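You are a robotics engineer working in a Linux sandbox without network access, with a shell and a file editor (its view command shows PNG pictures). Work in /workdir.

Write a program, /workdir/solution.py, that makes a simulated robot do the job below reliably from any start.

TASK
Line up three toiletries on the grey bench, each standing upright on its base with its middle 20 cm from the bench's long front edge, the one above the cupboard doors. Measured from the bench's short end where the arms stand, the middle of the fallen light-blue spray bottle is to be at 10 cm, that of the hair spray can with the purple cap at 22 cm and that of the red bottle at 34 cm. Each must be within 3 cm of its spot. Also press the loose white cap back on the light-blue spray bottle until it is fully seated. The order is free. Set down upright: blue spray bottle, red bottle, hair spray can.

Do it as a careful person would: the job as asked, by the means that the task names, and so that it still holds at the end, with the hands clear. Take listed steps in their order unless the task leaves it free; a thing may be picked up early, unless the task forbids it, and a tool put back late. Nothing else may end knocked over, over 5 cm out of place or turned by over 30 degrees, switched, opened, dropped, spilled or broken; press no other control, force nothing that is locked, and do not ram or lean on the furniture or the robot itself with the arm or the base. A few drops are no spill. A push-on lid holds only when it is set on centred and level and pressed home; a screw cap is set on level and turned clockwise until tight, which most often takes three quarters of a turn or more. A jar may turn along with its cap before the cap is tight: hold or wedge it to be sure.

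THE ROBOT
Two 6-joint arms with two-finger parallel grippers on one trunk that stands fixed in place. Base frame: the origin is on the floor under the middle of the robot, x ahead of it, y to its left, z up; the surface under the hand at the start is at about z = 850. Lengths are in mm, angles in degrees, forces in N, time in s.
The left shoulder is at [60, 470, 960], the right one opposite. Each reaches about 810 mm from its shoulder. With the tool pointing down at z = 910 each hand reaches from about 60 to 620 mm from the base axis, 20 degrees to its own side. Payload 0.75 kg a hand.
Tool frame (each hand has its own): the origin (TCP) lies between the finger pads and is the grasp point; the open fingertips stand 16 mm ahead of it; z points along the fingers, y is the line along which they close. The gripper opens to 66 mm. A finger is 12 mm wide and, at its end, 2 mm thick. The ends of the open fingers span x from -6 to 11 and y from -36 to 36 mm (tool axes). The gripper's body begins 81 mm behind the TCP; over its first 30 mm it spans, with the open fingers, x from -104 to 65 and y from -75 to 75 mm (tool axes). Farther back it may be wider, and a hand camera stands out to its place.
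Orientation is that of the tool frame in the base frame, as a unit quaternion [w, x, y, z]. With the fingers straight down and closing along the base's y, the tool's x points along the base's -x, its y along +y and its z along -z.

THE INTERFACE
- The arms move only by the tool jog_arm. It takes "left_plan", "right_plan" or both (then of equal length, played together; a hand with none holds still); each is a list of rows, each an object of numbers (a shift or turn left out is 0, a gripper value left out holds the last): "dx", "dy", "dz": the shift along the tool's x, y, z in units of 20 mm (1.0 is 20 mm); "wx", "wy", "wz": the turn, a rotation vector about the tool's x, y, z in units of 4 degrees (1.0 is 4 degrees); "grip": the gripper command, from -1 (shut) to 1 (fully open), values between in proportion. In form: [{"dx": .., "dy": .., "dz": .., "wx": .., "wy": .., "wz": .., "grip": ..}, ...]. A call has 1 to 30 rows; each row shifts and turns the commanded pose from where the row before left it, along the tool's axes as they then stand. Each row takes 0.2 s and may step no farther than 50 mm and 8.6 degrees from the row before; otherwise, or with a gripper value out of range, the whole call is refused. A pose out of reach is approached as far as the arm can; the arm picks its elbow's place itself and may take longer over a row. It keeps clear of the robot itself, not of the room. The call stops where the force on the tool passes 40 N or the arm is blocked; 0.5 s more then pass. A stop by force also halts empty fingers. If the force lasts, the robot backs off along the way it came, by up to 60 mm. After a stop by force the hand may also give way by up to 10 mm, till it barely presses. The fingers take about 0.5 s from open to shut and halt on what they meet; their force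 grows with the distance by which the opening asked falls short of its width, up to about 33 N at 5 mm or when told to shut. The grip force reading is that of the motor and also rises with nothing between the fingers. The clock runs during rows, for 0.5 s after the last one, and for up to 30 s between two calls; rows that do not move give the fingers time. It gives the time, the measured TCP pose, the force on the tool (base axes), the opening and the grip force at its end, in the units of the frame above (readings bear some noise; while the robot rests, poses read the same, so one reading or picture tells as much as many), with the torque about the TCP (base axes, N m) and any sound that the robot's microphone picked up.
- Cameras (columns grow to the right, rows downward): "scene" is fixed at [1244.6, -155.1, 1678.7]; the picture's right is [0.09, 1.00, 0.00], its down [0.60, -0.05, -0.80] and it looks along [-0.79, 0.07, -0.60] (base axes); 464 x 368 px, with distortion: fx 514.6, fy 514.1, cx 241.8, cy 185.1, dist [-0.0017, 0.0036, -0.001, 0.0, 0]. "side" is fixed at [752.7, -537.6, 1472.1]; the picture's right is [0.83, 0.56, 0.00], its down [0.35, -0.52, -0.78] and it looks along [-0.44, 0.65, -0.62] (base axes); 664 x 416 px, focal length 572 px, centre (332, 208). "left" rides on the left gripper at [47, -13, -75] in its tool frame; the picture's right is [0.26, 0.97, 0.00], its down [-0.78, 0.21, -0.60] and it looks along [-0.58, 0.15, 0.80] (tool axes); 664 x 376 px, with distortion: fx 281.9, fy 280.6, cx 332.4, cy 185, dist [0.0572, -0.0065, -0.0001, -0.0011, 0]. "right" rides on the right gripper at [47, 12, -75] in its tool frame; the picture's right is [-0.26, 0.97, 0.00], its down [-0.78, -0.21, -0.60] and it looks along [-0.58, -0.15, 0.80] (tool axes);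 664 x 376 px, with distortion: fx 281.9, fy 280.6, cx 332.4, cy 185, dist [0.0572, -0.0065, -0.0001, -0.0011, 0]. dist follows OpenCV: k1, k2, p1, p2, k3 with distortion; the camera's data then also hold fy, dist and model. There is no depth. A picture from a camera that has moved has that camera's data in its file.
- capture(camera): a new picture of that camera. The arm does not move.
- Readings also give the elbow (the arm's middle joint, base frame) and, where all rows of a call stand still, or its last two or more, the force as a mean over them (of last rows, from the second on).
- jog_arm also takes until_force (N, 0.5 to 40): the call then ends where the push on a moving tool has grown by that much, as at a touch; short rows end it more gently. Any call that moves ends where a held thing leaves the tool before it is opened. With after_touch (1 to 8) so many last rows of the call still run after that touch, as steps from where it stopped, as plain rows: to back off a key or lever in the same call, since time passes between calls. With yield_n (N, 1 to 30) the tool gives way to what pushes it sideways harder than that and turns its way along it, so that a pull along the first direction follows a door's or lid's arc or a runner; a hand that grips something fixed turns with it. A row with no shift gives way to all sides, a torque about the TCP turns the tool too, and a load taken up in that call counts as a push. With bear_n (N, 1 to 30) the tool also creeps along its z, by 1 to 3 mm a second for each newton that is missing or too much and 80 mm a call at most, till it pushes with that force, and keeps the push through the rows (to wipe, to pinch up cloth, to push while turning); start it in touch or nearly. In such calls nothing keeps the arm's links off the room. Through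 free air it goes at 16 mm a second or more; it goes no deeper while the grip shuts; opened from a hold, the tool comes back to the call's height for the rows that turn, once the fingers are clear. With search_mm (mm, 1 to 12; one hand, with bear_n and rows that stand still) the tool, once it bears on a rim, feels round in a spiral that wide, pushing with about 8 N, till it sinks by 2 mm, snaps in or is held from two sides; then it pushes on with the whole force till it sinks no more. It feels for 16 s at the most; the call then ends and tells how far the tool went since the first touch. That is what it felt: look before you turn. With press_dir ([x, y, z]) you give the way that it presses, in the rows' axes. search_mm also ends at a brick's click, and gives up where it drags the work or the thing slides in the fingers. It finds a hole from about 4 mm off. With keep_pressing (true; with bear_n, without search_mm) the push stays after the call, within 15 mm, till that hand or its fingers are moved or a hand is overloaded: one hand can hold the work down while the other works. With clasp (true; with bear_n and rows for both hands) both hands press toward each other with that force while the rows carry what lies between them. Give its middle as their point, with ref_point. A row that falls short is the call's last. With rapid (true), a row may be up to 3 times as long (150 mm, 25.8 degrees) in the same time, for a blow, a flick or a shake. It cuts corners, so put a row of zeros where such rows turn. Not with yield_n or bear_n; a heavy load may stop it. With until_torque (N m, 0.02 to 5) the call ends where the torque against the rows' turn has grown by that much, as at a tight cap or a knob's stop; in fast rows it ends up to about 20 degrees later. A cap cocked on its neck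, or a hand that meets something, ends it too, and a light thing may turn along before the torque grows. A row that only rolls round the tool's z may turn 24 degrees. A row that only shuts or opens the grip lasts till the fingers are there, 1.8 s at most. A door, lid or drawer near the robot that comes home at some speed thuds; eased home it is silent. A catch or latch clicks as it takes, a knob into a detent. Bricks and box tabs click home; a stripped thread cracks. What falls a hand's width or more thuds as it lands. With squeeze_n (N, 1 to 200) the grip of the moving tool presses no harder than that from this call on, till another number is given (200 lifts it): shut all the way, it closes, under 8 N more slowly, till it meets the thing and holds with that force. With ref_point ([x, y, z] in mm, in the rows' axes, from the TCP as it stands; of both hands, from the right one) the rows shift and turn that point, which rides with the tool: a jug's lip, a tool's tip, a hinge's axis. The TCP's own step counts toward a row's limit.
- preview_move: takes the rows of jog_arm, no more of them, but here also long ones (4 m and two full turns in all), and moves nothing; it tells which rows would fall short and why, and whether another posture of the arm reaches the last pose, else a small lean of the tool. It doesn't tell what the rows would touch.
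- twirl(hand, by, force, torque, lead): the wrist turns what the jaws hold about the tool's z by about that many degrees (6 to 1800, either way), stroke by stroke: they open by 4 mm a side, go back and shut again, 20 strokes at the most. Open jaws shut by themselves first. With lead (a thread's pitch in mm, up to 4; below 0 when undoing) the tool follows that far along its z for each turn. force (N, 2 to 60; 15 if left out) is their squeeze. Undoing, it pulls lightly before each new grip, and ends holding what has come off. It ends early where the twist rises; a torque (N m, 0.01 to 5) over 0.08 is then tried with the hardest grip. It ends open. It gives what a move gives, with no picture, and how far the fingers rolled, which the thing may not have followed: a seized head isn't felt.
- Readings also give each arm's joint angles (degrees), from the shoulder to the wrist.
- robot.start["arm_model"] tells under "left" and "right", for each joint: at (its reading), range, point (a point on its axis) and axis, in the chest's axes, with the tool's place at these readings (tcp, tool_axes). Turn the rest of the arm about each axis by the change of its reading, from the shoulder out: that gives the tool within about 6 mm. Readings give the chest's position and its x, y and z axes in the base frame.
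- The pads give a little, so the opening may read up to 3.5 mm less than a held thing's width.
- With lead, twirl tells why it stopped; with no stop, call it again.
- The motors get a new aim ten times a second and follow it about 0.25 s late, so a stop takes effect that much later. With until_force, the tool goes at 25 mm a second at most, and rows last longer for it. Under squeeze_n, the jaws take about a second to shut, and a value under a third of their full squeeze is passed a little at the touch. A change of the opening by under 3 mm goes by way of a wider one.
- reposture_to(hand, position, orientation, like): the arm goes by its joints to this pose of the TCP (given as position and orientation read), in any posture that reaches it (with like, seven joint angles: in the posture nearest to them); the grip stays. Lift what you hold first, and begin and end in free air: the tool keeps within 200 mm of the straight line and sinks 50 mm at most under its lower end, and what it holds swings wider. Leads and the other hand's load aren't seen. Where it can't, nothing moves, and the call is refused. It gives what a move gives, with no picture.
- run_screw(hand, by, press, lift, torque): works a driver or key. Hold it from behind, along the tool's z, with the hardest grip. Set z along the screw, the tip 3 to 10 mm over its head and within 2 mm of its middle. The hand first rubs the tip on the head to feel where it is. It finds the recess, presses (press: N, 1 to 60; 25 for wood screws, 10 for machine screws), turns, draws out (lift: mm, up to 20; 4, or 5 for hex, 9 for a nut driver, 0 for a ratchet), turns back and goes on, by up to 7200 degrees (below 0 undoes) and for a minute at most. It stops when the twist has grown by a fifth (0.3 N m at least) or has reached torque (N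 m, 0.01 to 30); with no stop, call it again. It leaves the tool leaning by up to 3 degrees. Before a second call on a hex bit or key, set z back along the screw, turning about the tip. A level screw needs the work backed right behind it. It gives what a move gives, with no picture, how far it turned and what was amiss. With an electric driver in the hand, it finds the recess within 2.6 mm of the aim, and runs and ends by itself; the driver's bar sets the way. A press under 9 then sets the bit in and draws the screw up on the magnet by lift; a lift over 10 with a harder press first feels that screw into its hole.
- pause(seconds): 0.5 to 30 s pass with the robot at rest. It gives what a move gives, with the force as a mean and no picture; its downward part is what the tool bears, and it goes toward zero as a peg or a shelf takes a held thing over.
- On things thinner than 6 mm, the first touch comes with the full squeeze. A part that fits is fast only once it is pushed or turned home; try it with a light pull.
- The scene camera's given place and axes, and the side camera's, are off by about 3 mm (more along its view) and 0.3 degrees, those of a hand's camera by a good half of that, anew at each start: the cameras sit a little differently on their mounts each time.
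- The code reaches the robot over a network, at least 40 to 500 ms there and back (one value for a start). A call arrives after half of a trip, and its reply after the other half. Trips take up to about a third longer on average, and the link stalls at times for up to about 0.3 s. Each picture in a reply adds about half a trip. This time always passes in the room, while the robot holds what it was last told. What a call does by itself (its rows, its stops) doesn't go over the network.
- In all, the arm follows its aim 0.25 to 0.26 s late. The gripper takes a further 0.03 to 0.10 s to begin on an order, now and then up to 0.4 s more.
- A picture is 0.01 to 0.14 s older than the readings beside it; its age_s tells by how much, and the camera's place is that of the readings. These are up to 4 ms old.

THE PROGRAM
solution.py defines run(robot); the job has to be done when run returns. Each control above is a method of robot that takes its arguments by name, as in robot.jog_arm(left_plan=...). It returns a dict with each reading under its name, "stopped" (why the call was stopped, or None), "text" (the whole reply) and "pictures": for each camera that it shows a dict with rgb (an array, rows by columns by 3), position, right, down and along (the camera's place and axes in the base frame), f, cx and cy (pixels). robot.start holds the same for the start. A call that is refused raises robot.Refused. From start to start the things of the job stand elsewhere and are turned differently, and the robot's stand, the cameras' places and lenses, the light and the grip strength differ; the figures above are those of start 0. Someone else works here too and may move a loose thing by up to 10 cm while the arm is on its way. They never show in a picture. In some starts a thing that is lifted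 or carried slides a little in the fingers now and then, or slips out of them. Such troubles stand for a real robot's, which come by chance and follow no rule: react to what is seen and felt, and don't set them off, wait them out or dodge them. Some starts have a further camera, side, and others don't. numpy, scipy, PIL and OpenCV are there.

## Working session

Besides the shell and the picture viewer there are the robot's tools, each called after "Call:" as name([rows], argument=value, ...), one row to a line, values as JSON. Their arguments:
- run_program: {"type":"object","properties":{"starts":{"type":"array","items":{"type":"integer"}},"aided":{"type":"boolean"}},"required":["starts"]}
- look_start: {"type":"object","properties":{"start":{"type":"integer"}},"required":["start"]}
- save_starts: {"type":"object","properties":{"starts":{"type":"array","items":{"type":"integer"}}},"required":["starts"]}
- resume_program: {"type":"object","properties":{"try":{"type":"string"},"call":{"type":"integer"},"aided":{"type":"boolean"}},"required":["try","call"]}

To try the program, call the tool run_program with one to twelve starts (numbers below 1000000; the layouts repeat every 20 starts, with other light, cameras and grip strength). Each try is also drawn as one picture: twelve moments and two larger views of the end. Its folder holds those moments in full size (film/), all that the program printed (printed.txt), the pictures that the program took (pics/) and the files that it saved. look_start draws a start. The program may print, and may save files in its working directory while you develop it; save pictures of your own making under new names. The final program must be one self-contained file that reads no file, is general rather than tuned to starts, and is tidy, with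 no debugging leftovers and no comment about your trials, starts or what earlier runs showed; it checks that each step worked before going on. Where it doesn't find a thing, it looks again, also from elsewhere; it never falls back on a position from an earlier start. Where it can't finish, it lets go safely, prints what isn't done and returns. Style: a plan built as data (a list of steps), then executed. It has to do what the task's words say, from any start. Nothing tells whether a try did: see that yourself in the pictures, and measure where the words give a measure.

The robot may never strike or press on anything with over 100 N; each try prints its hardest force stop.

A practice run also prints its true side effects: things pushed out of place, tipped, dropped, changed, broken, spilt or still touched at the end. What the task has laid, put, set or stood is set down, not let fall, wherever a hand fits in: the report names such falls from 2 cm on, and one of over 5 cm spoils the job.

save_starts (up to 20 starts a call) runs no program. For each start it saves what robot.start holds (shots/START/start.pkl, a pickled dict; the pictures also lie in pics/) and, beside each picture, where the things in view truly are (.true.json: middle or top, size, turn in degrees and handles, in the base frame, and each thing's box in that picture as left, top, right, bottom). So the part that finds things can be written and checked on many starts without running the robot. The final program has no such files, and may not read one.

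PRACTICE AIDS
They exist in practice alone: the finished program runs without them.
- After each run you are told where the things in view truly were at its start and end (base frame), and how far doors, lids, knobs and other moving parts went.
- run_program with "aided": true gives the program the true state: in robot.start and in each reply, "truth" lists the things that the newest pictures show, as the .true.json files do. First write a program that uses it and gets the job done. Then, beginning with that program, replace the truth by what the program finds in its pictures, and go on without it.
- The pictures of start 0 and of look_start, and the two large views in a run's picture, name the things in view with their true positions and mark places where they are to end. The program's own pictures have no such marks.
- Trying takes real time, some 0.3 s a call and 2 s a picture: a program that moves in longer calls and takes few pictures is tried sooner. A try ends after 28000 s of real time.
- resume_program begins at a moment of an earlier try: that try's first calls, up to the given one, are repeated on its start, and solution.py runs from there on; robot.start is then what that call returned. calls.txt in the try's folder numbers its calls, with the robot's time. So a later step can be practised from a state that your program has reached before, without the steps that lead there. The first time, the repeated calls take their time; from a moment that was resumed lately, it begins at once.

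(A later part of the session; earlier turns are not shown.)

```bash
cd /workdir && cut -c1-260 runs/004_start0/log.txt; ls -la runs/004_start0
```

```text
    travel right calls 1 - 1 0.0s miss [-0.2  0.3 -0.2  3.1 -2.2 -2.3] lead [ 0.2 -0.3  0.2 -3.1  2.2  2.3] q [ 43. -35. 115.  -0.  73.   1.]
    travel left calls 2 - 2 0.1s miss [-0.3  0.2  0.1 -1.7 -2.2 -0.9] lead [ 0.3 -0.2 -0.1  1.7  2.2  0.9] q [ 50. -30. 111.  -1.  71.   2.]
  find_things call 6 4.4s  | spray [0.  0.3 0.9] ax[57.  0.  0.]/[57.  0.  0.] t90 | can [0.5 1.2 0.2] | red [ 0.1  0.7 -0.4] yaw-2 | cap [0.4 0.9 0.1]  
    errs {'right': array([-0.7, -0.6,  0.5, -0.3, -0.3,  2. ]), 'left': array([-1.3,  2.1,  0.3, -2.2,  1.7, -0.9])} bench (array([268.6,  78.4]), 0.1)
> pick ('red', array([ 609.1, -120.8,  850. ]), None) call 6
    travel right calls 7 - 7 0.4s miss [-0.3 -0.1 -0.  -3.6 -4.4  3.8] lead [ 0.3  0.1  0.   3.6  4.4 -1.5] q [ 62.  32.  58. -30.  63.  54.]
  check_undisturbed call 7 0.1s  | spray [0.  0.3 0.9] ax[57.  0.  0.]/[57.  0.  0.] t90 | can [0.5 1.2 0.2] | red [ 0.1  0.7 -0.4] yaw-2 | cap [0.4 0.9 0.1]  
  sight call 9 0.4s  | red [ 0.1  1.1 -0.5] yaw-0 err [-1.1  0.3  0.5  1.   1.3  5.1] 
    slide right calls 11 - 14 0.0s miss [-0.5  0.4 -0.1  0.7  0.3 -6.9] lead [ 1.3 -0.5 -0.2 -0.4 -3.1 15.3] q 
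  sight call 14 0.4s  | red [ 0.5  1.6 -0.6] yaw0 err [-1.4 -0.1  0.4  0.4  1.9  4.7] 
    slide right calls 16 - 19 0.0s miss [-0.2  0.1 -0.1  1.  -1.   0.4] lead [-0.1 -0.1  0.1 -0.4  1.8 -0.2] q 
  sight call 19 0.4s  | red [ 3.4  2.2 -0.6] yaw1 err [-2.3  0.1  0.4 -1.6  0.9  4.1] 
    slide right calls 21 - 23 0.0s miss [ 0.3 -0.   0.2  0.3  0.7  1.1] lead [-0.5  0.1 -0.2  1.5  0.  -4.6] q 
  call 24 jog_arm {} pos [469.9  34.7 971.8] F [-0.3  0.4  5.2] open 35.5 32.7 
    slide right calls 25 - 26 0.0s miss [-0.7  0.2 -0.1 -0.1  0.  -5.7] lead [ 1.1 -0.5 -0.1  1.8  0.9 10.3] q 
  sight_held call 26 0.1s  | red [ 4.1  0.9 -1.3] ax[ 0.  1. 57.]/[-1.  0. 57.] t1 yaw10 err [-2.3  0.1  0.4 -1.6  0.9  4.1] inhand [82.1  0.  95.6] ax [-37.   -0.  -43.8]
  transfer right cost 10.2 pitch 50 h 125
> set_down ('red', array([ 609.1, -120.8,  850. ]), None) call 27
    travel right calls 28 - 28 0.0s miss [ 0.1  0.6  0.6 -0.7  1.1  7.2] lead [-0.1 -0.5 -0.6  0.7 -1.1  2.8] q [ 41.  55.  20. -31.  81.  55.]
  sight_held call 28 0.1s  | red [4.8 1.5 7. ] ax[ 0.  0. 57.]/[ 1.  0. 57.] t1 yaw9 err [-2.3  0.1  0.4 -1.6  0.9  4.1] inhand [78.8  2.3 90.2] ax [-36.5   0.4 -44.2]
  locate_held call 29 0.3s  | red [0.9 0.7 0. ] ax[ 1. -1. 57.]/[ 1.  0. 57.] t1 yaw3 err [-1.4  1.5 -6.1 -5.2 -0.9 -4. ] inhand [78.8  2.3 90.2] ax [-36.5   0.4 -44.2]
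  call 33 jog_arm {} pos [ 614.1 -123.2  978.8] F [-28.1 -25.3  -9. ] open 35.5 33.2 stops so far: 1, the hardest at 40 N / stopped in row 4 (right hand): the force on the tool passed its limit at 40 N (the readings are from after the stop); the commanded pose
    slide right calls 33 - 33 0.0s miss [ -1.3   2.6  -4.5  -2.7   0.5 -14.9] lead [0. 0. 0. 0. 0. 0.] q 
PRINT Setback: the right arm was stopped: stopped in row 4 (right hand): the force on the tool passed its limit at 40 N (the readings are from after the stop); the commanded pose is now the measured one
> recover call 33
  call 34 jog_arm {'bear_n': 3.0} pos [ 616.5 -121.6  972.7] F [-11.1 -10.7   0.7] open 35.1 32.0 stops so far: 1, the hardest at 40 N
  call 35 jog_arm {} pos [ 616.5 -121.9  972.8] F [7.1 7.2 3.8] open 41.1 0.2 stops so far: 1, the hardest at 40 N
  call 36 jog_arm {} pos [ 616.6 -122.2  972.7] F [7.2 6.6 3. ] open 65.9 0.1 stops so far: 1, the hardest at 40 N
  call 37 jog_arm {} pos [ 616.5 -122.2  972.5] F [8.5 6.5 2.9] open 65.9 0.2 stops so far: 1, the hardest at 40 N
  call 38 jog_arm {} pos [ 593.3 -114.   975.6] F [28.2 24.6  2.4] open 65.9 0.1 stops so far: 1, the hardest at 40 N
  call 39 jog_arm {} pos [ 590.9 -113.9  995.4] F [19.5 17.1  1.5] open 65.9 0.2 stops so far: 1, the hardest at 40 N
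    slide right calls 38 - 39 0.0s miss [-0.5  1.  -0.1 -1.9 -0.  -8.2] lead [ 1.6 -2.9  0.1  1.5  0.8 30.2] q 
  call 40 jog_arm {} pos [ 255.4 -288.5 1136.7] F [ 8.3  5.5 10.2] open 65.9 0.1 stops so far: 1, the hardest at 40 N
    travel right calls 40 - 40 0.3s miss [ 0.   0.9 -0.4  0.2  0.6 12.7] lead [ 0.1 -0.9  0.4 -0.2 -0.6 -2.7] q [ 39. -35. 111.   5.  75.  -8.]
  find_things call 44 4.3s  | spray [-0.5  0.3  1. ] ax[57. -0.  0.]/[57.  0.  0.] t90 | can [-0.2  1.4  0.1] | red [-0.3  0.8 -0.4] yaw-0 | cap [-0.1  1.2 -0.2]  
    errs {'right': array([-0.6, -0.5,  0.4, -1.5, -0.4,  1.3]), 'left': array([-1.1,  1.9, -0. , -2.1,  1.4, -0.9])} bench (array([268.6,  78.4]), 0.1)
> pick ('spray', array([ 369.1, -121.4,  850. ]), None) call 44
  call 45 jog_arm {} pos [ 432.2 -110.5  940.3] F [-19.8 -21.9  -6.7] open 65.9 0.0 stops so far: 1, the hardest at 40 N
    travel right calls 45 - 45 0.0s miss [ 0.1  0.4 -0.1 -2.8  0.3 -1. ] lead [-0.1 -0.4  0.1  2.8 -0.3  1. ] q [46. 39. 54. -4. 92. 46.]
  check_undisturbed call 45 0.5s  | spray [0.  0.7 0.6] ax[ 54. -19.   0.]/[ 54. -18.   0.] t90 | can [-0.2  1.4  0.1] | red [-2.3  0.8 -0.4] yaw1 | cap [-0.1  1.2 -0.2]  
  transfer right cost 4.1 pitch -0 h 94
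PRINT Setback: the blue spray bottle has been moved
> recover call 47
  call 48 jog_arm {} pos [ 432.4 -110.2  940.5] F [-17.3 -17.3  -5.1] open 65.9 0.0 stops so far: 1, the hardest at 40 N
  call 49 jog_arm {} pos [ 433.4 -106.3  979.2] F [-22.7 -25.1 -10.7] open 65.9 0.1 stops so far: 1, the hardest at 40 N
    slide right calls 49 - 49 0.0s miss [-0.1 -0.  -0.2  0.7 -0.9 -1. ] lead [-0.  -0.4  0.4  1.9  0.3  1.9] q 
  call 50 jog_arm {} pos [ 249.4 -287.6 1118.1] F [ 6.5  9.9 10.3] open 65.9 0.1 stops so far: 1, the hardest at 40 N
    travel right calls 50 - 50 0.0s miss [-0.1  0.9  0.  -2.1  2.  -0.6] lead [ 0.1 -0.9 -0.   2.1 -2.   2.5] q [ 44. -35. 114.   0.  73.   2.]
  find_things call 54 4.0s  | spray [0.3 0.5 0.9] ax[ 54. -19.   0.]/None t90 | can [-0.4  1.4 -0.1] | red [-0.4  1.2 -0.2] yaw1 | cap [-0.3  1.1 -0.5]  
    errs {'right': array([-0.7, -0.5,  0.4, -1.3, -0.5,  1.9]), 'left': array([-1. ,  1.8, -0.1, -2.1,  1.4, -1. ])} bench (array([268.6,  78.4]), 0.1)
> pick ('cap', array([ 429.2, -201.2,  850. ]), None) call 54
  call 55 jog_arm {} pos [ 384.5 -179.1  946.7] F [-16.  -16.7  -4.6] open 65.9 0.0 stops so far: 1, the hardest at 40 N
    travel right calls 55 - 55 0.0s miss [ 0.4  0.5  0.2 -2.9 -0.7  2. ] lead [-0.4 -0.5 -0.2  2.9  0.7  0.5] q [ 45.  28.  73.  -7.  95. 153.]
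  check_undisturbed call 55 0.1s  | spray [0.3 0.5 0.9] ax[ 54. -19.   0.]/[ 54. -18.   0.] t90 | can [-0.4  1.4 -0.1] | red [-0.4  1.2 -0.2] yaw1 | cap [-0.3  1.1 -0.5]  
  sight call 57 0.4s  | cap [-0.5  0.9 -0.5] err [-0.5  0.   0.6  0.6  1.2  5. ] 
  call 59 jog_arm {} pos [ 383.8 -183.2  926.3] F [4.3 4.8 5.9] open 65.9 0.1 stops so far: 1, the hardest at 40 N
  call 60 jog_arm {} pos [ 382.  -186.6  919.2] F [6.9 7.  5.3] open 65.9 0.1 stops so far: 1, the hardest at 40 N
  call 61 jog_arm {} pos [ 382.2 -186.9  919. ] F [-5.8 -4.5 -1.2] open 65.9 0.1 stops so far: 1, the hardest at 40 N
  call 62 jog_arm {} pos [ 382.9 -186.1  921.6] F [-13.6 -11.2  -5.1] open 65.9 0.1 stops so far: 1, the hardest at 40 N
    slide right calls 59 - 62 0.0s miss [-0.3  0.3  0.4 -0.5  0.1 -1. ] lead [ 0.4 -1.  -0.3  5.6 -1.2  4.9] q 
  sight call 62 0.4s  | cap [-0.3  0.6 -0.5] err [-0.6 -0.1  0.6  0.5  1.3  4.6] 
  call 64 jog_arm {} pos [ 380.1 -199.6  882.1] F [5.8 7.1 4.5] open 65.9 0.1 stops so far: 1, the hardest at 40 N
  call 65 jog_arm {} pos [ 380.6 -200.5  879.7] F [-6.7 -5.9  1.9] open 65.9 0.1 stops so far: 1, the hardest at 40 N
  call 66 jog_arm {} pos [ 380.2 -201.1  878.7] F [ 0.4 -0.3  4.4] open 65.9 0.0 stops so far: 1, the hardest at 40 N
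  call 67 jog_arm {} pos [ 379.1 -202.   875. ] F [ -9.2 -10.1  -0.1] open 65.9 0.2 stops so far: 1, the hardest at 40 N
    slide right calls 64 - 67 0.0s miss [-0.4  0.2  0.1 -0.1 -1.3 -2.4] lead [-0.5  0.   0.2  2.2 -0.6 -1. ] q 
  sight call 67 0.4s  | cap [-0.3  1.  -0.5] err [-0.2 -0.4  0.5  0.8  1.4  3.4] 
  call 69 jog_arm {} pos [ 377.7 -201.8  875.4] F [ -9.5 -10.8  -0.6] open 65.9 0.0 stops so far: 1, the hardest at 40 N
  call 70 jog_arm {} pos [ 378.7 -200.5  879.3] F [-13.9 -14.5  -2.8] open 65.9 0.1 stops so far: 1, the hardest at 40 N
    slide right calls 69 - 70 0.0s miss [-0.2  0.1  0.2 -0.3 -0.1  0.7] lead [-0.1 -0.3 -0.1  3.8  0.8  1.5] q 
  call 71 jog_arm {} pos [ 378.4 -199.7  879.4] F [-11.4 -11.6   0.2] open 31.8 33.1 stops so far: 1, the hardest at 40 N
  call 72 jog_arm {} pos [ 376.9 -201.1  893.8] F [-2.2 -3.4 -9.2] open 31.8 33.3 stops so far: 1, the hardest at 40 N
  call 73 jog_arm {} pos [ 378.4 -199.2  911. ] F [ 5.4  5.  -5.6] open 31.8 33.2 stops so far: 1, the hardest at 40 N
    slide right calls 72 - 73 0.0s miss [ 0.2 -0.1 -0.1  0.   0.5  1.6] lead [ 1.2 -1.9  0.4  5.6  0.9 15.4] q 
  sight_held call 73 0.1s  | cap [ 0.2  1.5 -0.3] ax[-1.  0. 57.]/None t1 err [-0.2 -0.4  0.5  0.8  1.4  3.4] inhand [10.2  0.5 30.6] ax [-17.6  -1.2 -54.5]
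  transfer right cost 0.2 pitch 72 h 33
> set_down ('cap', array([ 429.2, -201.2,  850. ]), None) call 74
  call 75 jog_arm {} pos [ 420.4 -201.1  919.1] F [-17.9 -15.3  -3.8] open 31.8 32.7 stops so far: 1, the hardest at 40 N
    travel right calls 75 - 75 0.0s miss [ 0.5  0.4 -0.1 -8.1  1.9 10.3] lead [-0.5 -0.4  0.1  8.1 -1.9 -0.3] q [ 40.  32.  71.  -8.  92. 146.]
  sight_held call 75 0.1s  | cap [1.9 3.3 3. ] ax[ 2. -0. 57.]/None t1 err [-0.2 -0.4  0.5  0.8  1.4  3.4] inhand [10.8  1.3 27. ] ax [-16.8   0.  -54.8]
  locate_held call 76 0.2s  | cap [1.9 3.3 3. ] ax[ 2. -0. 57.]/None t1 err [-0.2 -0.4  0.5  0.8  1.4  3.4] inhand [10.8  1.3 27. ] ax [-16.8   0.  -54.8]
  call 80 jog_arm {} pos [ 430.7 -203.2  898.6] F [3.8 6.  6.7] open 31.8 33.1 stops so far: 1, the hardest at 40 N
  call 81 jog_arm {} pos [ 427.5 -206.   892. ] F [7.7 7.  4.4] open 31.8 32.9 stops so far: 1, the hardest at 40 N
  call 82 jog_arm {} pos [ 427.  -205.7  891.7] F [6.2 6.4 1.7] open 31.8 33.1 stops so far: 1, the hardest at 40 N
  call 83 jog_arm {} pos [ 426.3 -205.   891.3] F [8.7 7.  0.3] open 31.8 32.8 stops so far: 1, the hardest at 40 N
    slide right calls 80 - 83 0.0s miss [-0.3  0.3 -0.2 -0.3 -0.3 -4.3] lead [ 0.1 -1.3  0.4  3.1 -0.7  8.4] q 
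  locate_held call 83 0.3s  | cap [1.9 3.4 3.2] ax[ 0.  0. 57.]/None t1 err [-0.2 -0.4  0.5  0.8  1.4  3.4] inhand [10.8  1.3 27. ] ax [-16.8   0.  -54.8]
  call 87 jog_arm {} pos [ 427.3 -204.   888.8] F [12.4 10.3  2.2] open 31.8 33.6 stops so far: 1, the hardest at 40 N
    slide right calls 87 - 87 0.0s miss [ 0.1 -0.1  0.2  0.7  0.7  1.2] lead [ 0.1 -1.2  0.2  2.4 -1.4  7.2] q 
  call 88 jog_arm {'bear_n': 3.0} pos [ 428.3 -203.3  880.4] F [4.2 5.4 6. ] open 31.8 33.0 stops so far: 1, the hardest at 40 N
  call 89 jog_arm {} pos [ 428.1 -203.4  880.1] F [2.9 4.  1. ] open 38.1 0.0 stops so far: 1, the hardest at 40 N
  call 90 jog_arm {} pos [ 428.  -203.4  880.1] F [3.4 2.7 0.9] open 65.9 0.1 stops so far: 1, the hardest at 40 N
  call 91 jog_arm {} pos [ 429.5 -190.8  928.6] F [-13.1 -12.8  -5.7] open 65.9 0.0 stops so far: 1, the hardest at 40 N
    slide right calls 91 - 91 0.0s miss [-1.1  0.6 -0.2 -1.8 -3.7 -9.2] lead [ 1.1 -0.6  0.2  2.1  3.8  9.5] q 
> check_stands ('cap', array([ 429.2, -201.2,  850. ]), None) call 91
  call 92 jog_arm {} pos [ 250.2 -289.8 1120.8] F [ 8.2  6.  10. ] open 65.9 0.0 stops so far: 1, the hardest at 40 N
    travel right calls 92 - 92 0.3s miss [-1.1  0.3 -0.7  1.   1.6  4.2] lead [ 1.1 -0.3  0.7 -1.  -1.6  5.2] q [ 45. -35. 114.  -2.  74.   4.]
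  find_things call 96 4.5s  | spray [0.5 0.4 0.9] ax[ 54. -19.   0.]/None t90 | can [-0.3  1.5 -0.1] | red [-0.5  1.3 -0.2] yaw1 | cap [0.2 0.9 0.2]  
    errs {'right': array([-0.8, -0.2,  0.5,  0.7, -0.3,  3.8]), 'left': array([-1. ,  1.8, -0.1, -2. ,  1.4, -1. ])} bench (array([268.6,  78.4]), 0.1)
> pick ('spray', array([ 369.1, -121.4,  850. ]), None) call 96
  call 97 jog_arm {} pos [ 509.4 -124.1  962.4] F [2.6 2.5 4.2] open 65.9 0.2 stops so far: 1, the hardest at 40 N
  call 98 jog_arm {} pos [ 516.4 -144.   947.4] F [-2.5 -0.7  2.6] open 65.9 0.1 stops so far: 1, the hardest at 40 N
    travel right calls 97 - 98 1.2s miss [-0.1 -0.8  0.2 -1.5 -0.4  6.2] lead [ 0.1  0.8 -0.2  1.5  0.4 -0.9] q [32. 35. 61.  9. 72. 50.]
  check_undisturbed call 98 0.1s  | spray [0.5 0.4 0.9] ax[ 54. -19.   0.]/[ 54. -18.   0.] t90 | can [-0.3  1.5 -0.1] | red [-0.5  1.3 -0.2] yaw1 | cap [0.2 0.9 0.2]  
  sight call 100 0.6s  | spray [-1.8 -0.4  0.9] ax[ 54. -19.   0.]/[ 54. -18.   0.] t90 err [ 0.4 -0.3 -0.   0.  -2.2  0.5] 
  call 102 jog_arm {} pos [ 517.  -142.5  919. ] F [-21.8 -14.1  -1.8] open 65.9 0.1 stops so far: 1, the hardest at 40 N
  call 103 jog_arm {} pos [ 519.3 -135.9  922.6] F [4.5 2.5 5. ] open 65.9 0.0 stops so far: 1, the hardest at 40 N
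  call 104 jog_arm {} pos [ 518.8 -136.5  920.9] F [7.4 4.9 1.5] open 65.9 0.0 stops so far: 1, the hardest at 40 N
  call 105 jog_arm {} pos [ 517.5 -136.8  920.4] F [16.2 11.3  0.7] open 65.9 0.1 stops so far: 1, the hardest at 40 N
    slide right calls 102 - 105 0.0s miss [-0.2  0.1  0.2 -0.2  1.1 -4.7] lead [ 0.9 -0.5  0.4 -0.2  0.4 16.4] q 
  sight call 105 0.5s  | spray [-2.4 -0.5  0.8] ax[ 54. -19.  -0.]/[ 54. -18.   0.] t90 err [ 0.7 -0.3 -0.  -0.5 -2.3  0.9] 
  call 107 jog_arm {} pos [ 523.8 -129.4  892.8] F [-0.2 -1.   5.2] open 65.9 0.0 stops so far: 1, the hardest at 40 N
  call 108 jog_arm {} pos [ 521.1 -127.4  880.3] F [4.9 3.7 7.2] open 65.9 0.0 stops so far: 1, the hardest at 40 N
  call 109 jog_arm {} pos [ 521.4 -126.4  878.1] F [5.  2.5 6.9] open 65.9 0.1 stops so far: 1, the hardest at 40 N
    slide right calls 107 - 109 0.0s miss [ 0.3 -0.2  0.3 -0.2  0.6  0. ] lead [ 0.   0.3 -0.  -1.8  2.5 -0.6] q 
  sight call 109 0.5s  | spray [-1.9 -0.9  0.7] ax[ 54. -19.  -0.]/[ 54. -18.   0.] t90 err [ 1.  -0.5  0.  -1.7 -1.1  2.5] 
  call 111 jog_arm {} pos [ 520.2 -127.8  873.1] F [-22.4 -16.4  -0.3] open 65.9 0.1 stops so far: 1, the hardest at 40 N
  call 112 jog_arm {} pos [ 521.5 -127.6  874.9] F [-13.9  -8.8   0.5] open 65.9 0.0 stops so far: 1, the hardest at 40 N
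  call 113 jog_arm {} pos [ 523.4 -129.7  874.8] F [-9.3 -6.6  0.9] open 65.9 0.0 stops so far: 1, the hardest at 40 N
  call 114 jog_arm {} pos [ 524.5 -129.4  874.8] F [-3.6 -3.   1.7] open 65.9 0.1 stops so far: 1, the hardest at 40 N
    slide right calls 111 - 114 0.0s miss [-0.1 -0.  -0.1  1.4 -0.9 -1.5] lead [ 0.9 -0.8  0.2  1.2  3.   7.1] q 
  call 115 jog_arm {} pos [ 525.5 -128.9  874.4] F [17.2 11.5  6.2] open 42.9 32.7 stops so far: 1, the hardest at 40 N
  call 116 jog_arm {} pos [ 522.7 -129.7  887. ] F [-10.8  -8.9  -8.1] open 42.9 32.3 stops so far: 1, the hardest at 40 N
  call 117 jog_arm {} pos [ 525.  -128.7  892.1] F [ -3.6  -1.2 -10.1] open 42.9 33.3 stops so far: 1, the hardest at 40 N
  call 118 jog_arm {} pos [ 527.8 -127.7  895.6] F [29.2 18.9 -1.5] open 42.9 33.5 stops so far: 1, the hardest at 40 N
  call 119 jog_arm {} pos [ 525.9 -129.1  895.5] F [27.1 18.2 -1.9] open 42.9 32.8 stops so far: 1, the hardest at 40 N
< truncated lines 127-172 >
...F [3.3 3.  6.8] open 40.7 31.1 stops so far: 1, the hardest at 40 N
  call 154 jog_arm {} pos [ 367.7 -119.9  977.5] F [3.5 2.9 7.9] open 40.7 31.7 stops so far: 1, the hardest at 40 N
    travel right calls 153 - 154 1.1s miss [-0.   0.1 -0.1  2.3  0.1  6.6] lead [ 0.  -0.1  0.1 -2.3 -0.1  3.4] q [ 50.  12. 139.   5. -62.  -2.]
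  sight_held call 154 0.1s  | spray [ 7.3 -4.3  0.6] ax[ 0.  0. 57.]/[-1. -1. 57.] t2 err [-0.9  0.  -1.5  3.2 -0.9  2.8] inhand [93.7  0.   0.3] ax [-57.3  -0.4  -0.2]
  locate_held call 155 0.4s  | spray [-0.3  1.3 -0.6] ax[-1. -2. 57.]/[-1. -1. 57.] t2 err [ 0.9 -1.  -1.8 -4.6  4.3  0.6] inhand [93.7  0.   0.3] ax [-57.3  -0.4  -0.2]
  call 159 jog_arm {} pos [ 371.3 -123.1  963.9] F [0.8 2.6 4.5] open 40.7 31.5 stops so far: 1, the hardest at 40 N
  call 160 jog_arm {} pos [ 371.9 -124.6  962.6] F [1.6 3.5 2.1] open 40.7 31.5 stops so far: 1, the hardest at 40 N
    slide right calls 159 - 160 0.0s miss [-0.1 -0.1  0.  -1.3  0.5 -0.5] lead [ 0.   0.4 -0.2  1.  -2.6  3. ] q 
  locate_held call 160 0.4s  | spray [ 0.1  1.7 -0.8] ax[-0.  0. 57.]/[ 0.  1. 57.] t1 err [ 0.8 -1.1 -1.7 -4.3  3.8  0.3] inhand [93.7  0.   0.3] ax [-57.3  -0.4  -0.2]
  call 164 jog_arm {} pos [ 372.7 -125.8  953.7] F [0.7 1.5 7.8] open 40.7 31.6 stops so far: 1, the hardest at 40 N
  call 165 jog_arm {} pos [ 373.7 -126.9  952.7] F [-1.2 -3.4  6.5] open 40.7 31.1 stops so far: 1, the hardest at 40 N
  call 166 jog_arm {} pos [ 372.7 -125.7  952.9] F [-2.5 -5.5 -0.9] open 40.7 30.7 stops so far: 1, the hardest at 40 N
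  call 167 jog_arm {} pos [ 371.6 -124.4  953.1] F [-4.6 -5.  -1.5] open 40.7 30.7 stops so far: 1, the hardest at 40 N
    slide right calls 164 - 167 0.0s miss [-0.1  0.2  0.2 -1.3  0.3 -2.3] lead [ 1.2 -0.9  0.2  1.9  1.5 12.2] q 
  call 168 jog_arm {'bear_n': 3.0} pos [ 371.5 -124.1  942.4] F [-9.  -8.6 14.7] open 40.7 31.5 stops so far: 1, the hardest at 40 N
  call 169 jog_arm {} pos [ 371.6 -123.9  942.5] F [-1.4 -0.1 -0.5] open 46.6 0.1 stops so far: 1, the hardest at 40 N
  call 170 jog_arm {} pos [ 371.6 -123.9  942.5] F [-1.1 -1.5  0. ] open 65.9 0.2 stops so far: 1, the hardest at 40 N
  call 171 jog_arm {} pos [ 331.8 -163.6  928.3] F [  9.1   8.4 -12.7] open 65.9 0.1 stops so far: 1, the hardest at 40 N
    slide right calls 171 - 171 0.0s miss [ -1.2   1.1  -0.1   2.4   2.9 -13.1] lead [ 1.1 -1.1  0.1 -2.5 -3.1 13. ] q 
> check_stands ('spray', array([ 369.1, -121.4,  850. ]), None) call 171
  call 172 jog_arm {} pos [ 256.9 -292.7 1116.9] F [ 0.1  3.6 -9.8] open 65.9 0.0 stops so far: 1, the hardest at 40 N
    travel right calls 172 - 172 0.3s miss [-0.7  1.1  0.   2.6  1.1 -2.8] lead [ 0.7 -1.1 -0.  -2.6 -1.1 12.8] q [ 41. -33. 113.   2.  75.  -3.]
  find_things call 176 4.4s  | spray [-0.3  0.6 -0.4] | can [-0.2  1.3  0.1] | red [-0.2  0.5 -0.3] yaw0 | cap [0.3 1.  0.4]  
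    errs {'right': array([-0.7, -0.1,  0.5,  0.1,  0. ,  4.3]), 'left': array([-0.9,  1.7, -0.2, -2. ,  1.4, -1. ])} bench (array([268.6,  78.4]), 0.1)
> pick ('cap', None, None) call 176
  call 177 jog_arm {} pos [ 415.6 -220.6  947.8] F [-14.4  -6.9  -1.1] open 65.9 0.1 stops so far: 1, the hardest at 40 N
    travel right calls 177 - 177 0.0s miss [-0.3  1.   0.3 -6.7 -0.1  4.5] lead [ 0.3 -1.  -0.3  6.7  0.1  5.5] q [ 30.   9. 102.  14.  56. -45.]
  check_undisturbed call 177 0.1s  | spray [-0.3  0.6 -0.4] | can [-0.2  1.3  0.1] | red [-0.2  0.5 -0.3] yaw0 | cap [0.3 1.  0.4]  
  sight call 179 0.5s  | cap [0.5 0.8 0.3] err [-0.3 -0.1  1.3 -1.2  0.2  4.3] 
  call 181 jog_arm {} pos [ 431.3 -215.7  924.9] F [-9.2 -7.1  1.1] open 65.9 0.0 stops so far: 1, the hardest at 40 N
  call 182 jog_arm {} pos [ 430.6 -214.2  924.7] F [1.4 0.5 4.6] open 65.9 0.1 stops so far: 1, the hardest at 40 N
  call 183 jog_arm {} pos [ 426.2 -213.9  921.1] F [8.  3.3 2.6] open 65.9 0.0 stops so far: 1, the hardest at 40 N
  call 184 jog_arm {} pos [ 424.4 -214.7  920.5] F [ 5.   3.3 -1.9] open 65.9 0.1 stops so far: 1, the hardest at 40 N
    slide right calls 181 - 184 0.0s miss [-0.3  0.7  0.1 -1.8  0.5 -3.7] lead [ 0.2 -0.8 -0.2 -1.1 -2.  10.9] q 
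  sight call 184 0.4s  | cap [0.2 0.3 0.4] err [-0.4 -0.1  1.4 -1.3  0.5  3.6] 
  call 186 jog_arm {} pos [ 433.  -202.7  889.9] F [3.3 1.1 7. ] open 65.9 0.0 stops so far: 1, the hardest at 40 N
  call 187 jog_arm {} pos [ 430.7 -201.8  877.4] F [-0.1 -1.4  5.6] open 65.9 0.1 stops so far: 1, the hardest at 40 N
  call 188 jog_arm {} pos [ 430.5 -202.2  876.7] F [-5.5 -4.   1.5] open 65.9 0.1 stops so far: 1, the hardest at 40 N
  call 189 jog_arm {} pos [ 429.7 -201.4  877.1] F [-4.4 -1.9  1.3] open 65.9 0.0 stops so far: 1, the hardest at 40 N
    slide right calls 186 - 189 0.0s miss [-0.2  0.4  0.  -1.8  0.8 -2.1] lead [ 0.1 -0.6  0.2  1.  -2.8  6.7] q 
  sight call 189 0.4s  | cap [ 0.1 -0.4  0.4] err [-0.5 -0.3  1.5 -1.2  0.9  2.7] 
  call 191 jog_arm {} pos [ 430.1 -202.3  877.1] F [ 3.1  2.5 -0.3] open 65.9 0.0 stops so far: 1, the hardest at 40 N
  call 192 jog_arm {} pos [ 430.9 -204.   876.9] F [ 3.8  2.5 -2. ] open 65.9 0.1 stops so far: 1, the hardest at 40 N
  call 193 jog_arm {} pos [ 431.6 -205.5  876.7] F [ 6.3  3.1 -2.7] open 65.9 0.0 stops so far: 1, the hardest at 40 N
  call 194 jog_arm {} pos [ 431.1 -204.2  877. ] F [10.5  5.4 -5. ] open 65.9 0.1 stops so far: 1, the hardest at 40 N
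    slide right calls 191 - 194 0.0s miss [-0.2  0.4 -0.2 -0.2 -0.8 -3.2] lead [ 1.1 -2.1  0.1  2.4 -0.3 19.7] q 
  call 195 jog_arm {} pos [ 431.  -203.5  877.7] F [ 3.1  2.  -1. ] open 31.4 32.9 stops so far: 1, the hardest at 40 N
  call 196 jog_arm {} pos [ 429.4 -204.4  905.2] F [ -1.7  -0.4 -10.2] open 31.4 32.6 stops so far: 1, the hardest at 40 N
    slide right calls 196 - 196 0.0s miss [-0.3  0.4  0.2 -1.6 -0.9 -2.5] lead [ 1.1 -2.5 -0.2  4.1 -0.1 21.5] q 
  sight_held call 196 0.1s  | cap [0.5 0.5 0.2] ax[ 1. -1. 57.]/None t2 err [-0.5 -0.3  1.5 -1.2  0.9  2.7] inhand [ 8.3 -0.9 28. ] ax [-17.2  -0.8 -54.7]
  transfer right cost 0.6 pitch 72 h 33
> press_on ('cap', None, None) call 197
  call 198 jog_arm {} pos [ 371.3 -120.2 1091.3] F [4.1 1.8 8.8] open 31.4 33.7 stops so far: 1, the hardest at 40 N
    travel right calls 198 - 198 0.3s miss [ 0.3  0.1 -0.4  2.8  0.6 12.3] lead [-0.3 -0.1  0.4 -2.8 -0.6 -2.3] q [ 43.  13.  69.  12.  85. -44.]
  locate_held call 198 0.2s  | cap [-0.4  1.2 -0.8] ax[ 1.  0. 57.]/None t1 err [-0.8  0.2  1.6 -1.  -0.  -4.4] inhand [ 8.3 -0.9 28. ] ax [-17.2  -0.8 -54.7]
  sight_cap_and_bottle call 201 0.4s  | spray [-0.1 -1.5 -0.5] | cap [ 0.5  2.  -7.2] ax[-1.  1. 57.]/None t1 err [-0.4 -0.2  1.3 -0.1  0.6 -2.9] inhand [11.1 -1.4 35.4] ax [-18.5   0.6 -54.2]
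  call 203 jog_arm {} pos [ 367.9 -120.5 1070.3] F [11.2 11.1  8.5] open 31.4 32.6 stops so far: 1, the hardest at 40 N
  call 204 jog_arm {} pos [ 368.3 -121.7 1070.8] F [-0.3  1.  -8.9] open 31.4 32.9 stops so far: 1, the hardest at 40 N
  call 205 jog_arm {} pos [ 369.2 -123.1 1083.3] F [ 2.3  3.7 -7.4] open 31.4 33.1 stops so far: 1, the hardest at 40 N
  call 206 jog_arm {} pos [ 368.6 -123.6 1085.3] F [13.7 11.4  5.6] open 31.4 32.5 stops so far: 1, the hardest at 40 N
    slide right calls 203 - 206 0.0s miss [ 0.1 -0.3 -0.1  0.6 -0.6  2.9] lead [ 1.7 -1.6  0.1 -4.8 -3.7 17.8] q 
  sight_cap_and_bottle call 206 0.4s  | spray [ 0.5 -1.5 -0.7] | cap [ 1.2  1.5 -5.3] ax[-1. -0. 57.]/None t1 err [-0.5 -0.5  1.1  0.4  0.1 -1.9] inhand [10.7 -1.4 34.6] ax [-18.4   0.6 -54.2]
  call 208 jog_arm {} pos [ 367.5 -122.2 1077.2] F [16.7 14.3  8.8] open 31.4 32.8 stops so far: 1, the hardest at 40 N
  call 209 jog_arm {} pos [ 367.7 -122.6 1077.1] F [13.  11.7  8. ] open 31.4 32.6 stops so far: 1, the hardest at 40 N
  call 210 jog_arm {} pos [ 367.4 -123.9 1076.7] F [-4.6 -4.8 -7.2] open 31.4 32.6 stops so far: 1, the hardest at 40 N
  call 211 jog_arm {} pos [ 366.5 -123.  1077.1] F [-7.7 -5.8 -8.8] open 31.4 33.2 stops so far: 1, the hardest at 40 N
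    slide right calls 208 - 211 0.0s miss [ 0.3 -0.1  0.2 -1.6 -0.4  1.6] lead [ 0.4 -0.7 -0.1 -1.6 -2.3 11.6] q 
  sight_cap_and_bottle call 211 0.4s  | spray [ 0.9 -1.3 -0.8] | cap [ 0.9  1.7 -4.5] ax[-0. -0. 57.]/None t1 err [-0.4 -0.4  1.   0.4 -0.2 -1. ] inhand [10.8 -1.5 34.4] ax [-18.5   0.7 -54.2]
  call 213 jog_arm {} pos [ 368.1 -122.5 1064. ] F [5.5 5.  8.8] open 31.4 32.9 stops so far: 1, the hardest at 40 N
  call 214 jog_arm {} pos [ 368.6 -122.3 1056.3] F [0.1 0.4 4. ] open 31.4 33.0 stops so far: 1, the hardest at 40 N
  call 215 jog_arm {} pos [ 368.3 -122.8 1054.9] F [-6.9 -5.4 -2.5] open 31.4 32.6 stops so far: 1, the hardest at 40 N
  call 216 jog_arm {} pos [ 367.8 -123.1 1052. ] F [-15.2 -13.1  -8.9] open 31.4 33.1 stops so far: 1, the hardest at 40 N
    slide right calls 213 - 216 0.0s miss [-0.6  0.5  0.1 -0.7 -1.1 -3.3] lead [ 0.2 -0.2  0.  -0.5  0.2  5.5] q 
  sight_cap_and_bottle call 216 0.4s  | spray [ 0.7 -1.4 -1. ] | cap [ 1.1  1.2 -3.3] ax[ 0.  0. 57.]/None t2 err [-0.3 -0.4  1.   0.2 -0.4  0.8] inhand [11.  -1.8 34.9] ax [-18.3   0.9 -54.3]
  call 218 jog_arm {} pos [ 368.  -122.7 1052.2] F [-9.1 -8.4 -3.1] open 31.4 33.3 stops so far: 1, the hardest at 40 N
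  call 219 jog_arm {} pos [ 368.8 -122.3 1052.3] F [ -9.5 -10.   -4.6] open 31.4 32.9 stops so far: 1, the hardest at 40 N
  call 220 jog_arm {} pos [ 368.7 -120.8 1052.5] F [-4.3 -6.3  1.4] open 31.4 33.2 stops so far: 1, the hardest at 40 N
  call 221 jog_arm {} pos [ 368.8 -120.6 1052.4] F [2.1 0.9 4.8] open 31.4 33.7 stops so far: 1, the hardest at 40 N
    slide right calls 218 - 221 0.0s miss [ 0.1 -0.2  0.1  0.5  1.2  0.6] lead [ 0.3 -0.2 -0.3 -1.4 -0.4  3.2] q 
  sight_cap_and_bottle call 221 0.4s  | spray [ 0.7 -1.1 -1.1] | cap [ 1.   0.5 -2.4] ax[ 0. -0. 57.]/None t1 err [-0.3 -0.4  1.   0.1 -0.5  1.1] inhand [11.2 -1.5 34.6] ax [-18.3   0.7 -54.3]
  call 223 jog_arm {'bear_n': 4.0} pos [ 369.6 -120.3 1026.3] F [ 5.1  4.5 11.3] open 31.4 32.9 stops so far: 1, the hardest at 40 N
  sight_cap_and_bottle call 223 0.3s  | spray [ 0.8 -1.4 -1.2] | cap [ 0.6  0.  -1.7] ax[-0. -1. 57.]/None t1 err [-0.3 -0.3  1.  -0.2 -0.5  1.8] inhand [10.9 -1.5 34.6] ax [-18.3   0.4 -54.3]
  call 225 jog_arm {'bear_n': 10.0} pos [ 370.5 -118.5 1025.3] F [ 9.6  7.7 19.4] open 31.4 32.9 heard: snap / stops so far: 1, the hardest at 40 N
  sight_cap_and_bottle call 225 0.3s  | spray [ 0.5 -0.5 -1.2] TILT1 | cap [ 1.1 -0.3 -1.8] ax[ 0. -0. 57.]/None t1 err [-0.3 -0.3  1.  -0.3 -0.8  1.6] inhand [11.2 -1.1 34.4] ax [-19.1   0.2 -54. ]
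  call 227 jog_arm {'bear_n': 20.0} pos [ 369.8 -117.  1025.1] F [ 9.5  7.2 30. ] open 31.4 32.7 stops so far: 1, the hardest at 40 N
  sight_cap_and_bottle call 227 0.3s  | spray [ 0.4 -0.2 -1.1] TILT1 | cap [ 0.7  0.5 -1.8] ax[-0.  0. 57.]/None t0 err [-0.2 -0.1  1.  -0.4 -1.   1.5] inhand [11.8 -1.3 34. ] ax [-21.2   0.  -53.2]
  call 229 jog_arm {} pos [ 369.8 -117.2 1025.1] F [-5.4 -4.2 -4.4] open 37.4 0.0 right hand out of reach, approached as far as the arm can: row 1 (row 1: the arm can't take that pose from this posture; short by 0.0 mm and 4.0 degrees) / stops so far: 1, the h
  call 230 jog_arm {} pos [ 370.  -117.4 1025.2] F [1.4 0.6 0.7] open 65.9 0.1 stops so far: 1, the hardest at 40 N
  call 231 jog_arm {} pos [ 367.8 -140.1 1036.7] F [-0.9  0.5 -9.7] open 65.9 0.1 stops so far: 1, the hardest at 40 N
  call 232 jog_arm {} pos [ 369.3 -140.9 1059. ] F [ -0.4   0.2 -10.1] open 65.9 0.1 stops so far: 1, the hardest at 40 N
  call 233 jog_arm {} pos [ 369.9 -140.3 1062.6] F [ -3.2  -1.6 -10.6] open 65.9 0.0 stops so far: 1, the hardest at 40 N
    slide right calls 231 - 233 0.0s miss [  0.2  -0.2   0.1   0.8  -1.1 -18.5] lead [ 0.9 -0.9 -0.3  0.2  4.1 40.5] q 
> check_cap ('cap', None, None) call 233
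  call 234 jog_arm {} pos [ 250.5 -292.5 1101.9] F [9.2 5.2 9.7] open 65.9 0.1 stops so far: 1, the hardest at 40 N
    travel right calls 234 - 234 0.0s miss [  0.   -0.1   0.1   0.1  -3.5 -16.6] lead [-0.   0.1 -0.1 -0.1  3.5 26.6] q [ 44. -36. 118.  -1.  70.   3.]
  find_things call 238 2.9s  | spray [0.  0.8 0.1] | can [-0.1  1.3  0.1] | red [-0.2  0.5 -0.1] yaw0  
    errs {'right': array([-0.8, -0.1,  0.5,  0.6, -0. ,  5.4]), 'left': array([-0.9,  1.7, -0.2, -1.9,  1.5, -1. ])} bench (array([268.6,  78.4]), 0.1)
> pick ('can', array([ 489.1, -121.1,  850. ]), None) call 238
  call 239 jog_arm {} pos [319.5  68.5 975.4] F [-10.5   9.9   2.5] open 65.9 0.1 stops so far: 1, the hardest at 40 N
  call 240 jog_arm {} pos [314.8  52.1 958.4] F [-9.8 10.1  3.4] open 65.9 0.0 stops so far: 1, the hardest at 40 N
    travel left calls 239 - 240 0.3s miss [-0.5  0.4 -0.2 -3.5 -1.1  1.4] lead [ 0.5 -0.4  0.2  3.5  1.1 -0.5] q [ 37.  24. 116. -73. -69.  37.]
  check_undisturbed call 240 0.1s  | spray [0.  0.8 0.1] | can [-0.1  1.3  0.1] | red [-0.2  0.5 -0.1] yaw0  
  sight call 242 0.3s  | can [-1.6  0.5 -0. ] err [-1.5 -0.   4.1 15.6  3.1  6.9] 
  call 244 jog_arm {} pos [295.1  30.6 949.4] F [-9.9 11.   3.6] open 65.9 0.0 stops so far: 1, the hardest at 40 N
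  call 245 jog_arm {} pos [295.4  30.1 945.9] F [-11.4   7.3   4.6] open 65.9 0.1 stops so far: 1, the hardest at 40 N
  call 246 jog_arm {} pos [296.   30.5 945.9] F [-4.1  1.5  2.5] open 65.9 0.0 stops so far: 1, the hardest at 40 N
  call 247 jog_arm {} pos [296.4  30.5 946. ] F [ 7.6 -5.9 -1.5] open 65.9 0.1 stops so far: 1, the hardest at 40 N
    slide left calls 244 - 247 0.0s miss [ 0.1 -0.1  0.   1.1 -0.8 -1.2] lead [ 0.  -0.3  0.3  2.   4.6  1.2] q 
  sight call 247 0.3s  | can [-1.2 -1.5  0.2] err [-1.9 -0.3  4.2 15.9  2.9  6.4] 
  call 249 jog_arm {} pos [283.9 -13.4 945.5] F [-8.7 11.8  4.3] open 65.9 0.1 stops so far: 1, the hardest at 40 N
  call 250 jog_arm {} pos [286.  -17.6 943.6] F [-9.  12.7  4.6] open 65.9 0.1 stops so far: 1, the hardest at 40 N
    slide left calls 249 - 250 0.0s miss [-0.3  0.1  0.3  0.1 -0.2 -0.2] lead [ 0.5 -0.1 -0.   3.9  0.7 -0.2] q 
  sight call 250 0.3s  | can [-1.2 -1.5  0.2] err [-1.9 -0.3  4.2 15.9  2.9  6.4] 
  transfer left cost 1.0 pitch 5 h 100
PRINT Setback: the hair spray can isn't where it was
> recover call 251
  call 252 jog_arm {} pos [286.3 -17.9 943.1] F [-7.9 10.9  4.8] open 65.9 0.1 stops so far: 1, the hardest at 40 N
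  call 253 jog_arm {} pos [295.7  17.9 934.6] F [  9.4 -11.2  -8.4] open 65.9 0.1 stops so far: 1, the hardest at 40 N
    slide left calls 253 - 253 0.0s miss [  0.9   1.4   0.3   1.7  -3.3 -11.7] lead [-0.5 -1.4 -0.4  1.9  4.3 12. ] q 
total 37088
drwxr-xr-x 4 agent agent     4096 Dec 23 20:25 .
drwxr-xr-x 5 agent agent     4096 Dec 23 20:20 ..
-rw-r--r-- 1 agent agent     4892 Jan  1  1970 calls.txt
drwxr-xr-x 2 agent agent     4096 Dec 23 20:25 film
-rw-r--r-- 1 agent agent  1416892 Jan  1  1970 film.png
-rw-r--r-- 1 agent agent    34924 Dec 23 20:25 log.txt
drwxr-xr-x 2 agent agent    12288 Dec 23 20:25 pics
-rw-r--r-- 1 agent agent      430 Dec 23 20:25 printed.txt
-rw-r--r-- 1 agent agent 36403595 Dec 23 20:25 rec.pkl
-rw-r--r-- 1 agent agent    78076 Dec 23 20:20 solution.py
```

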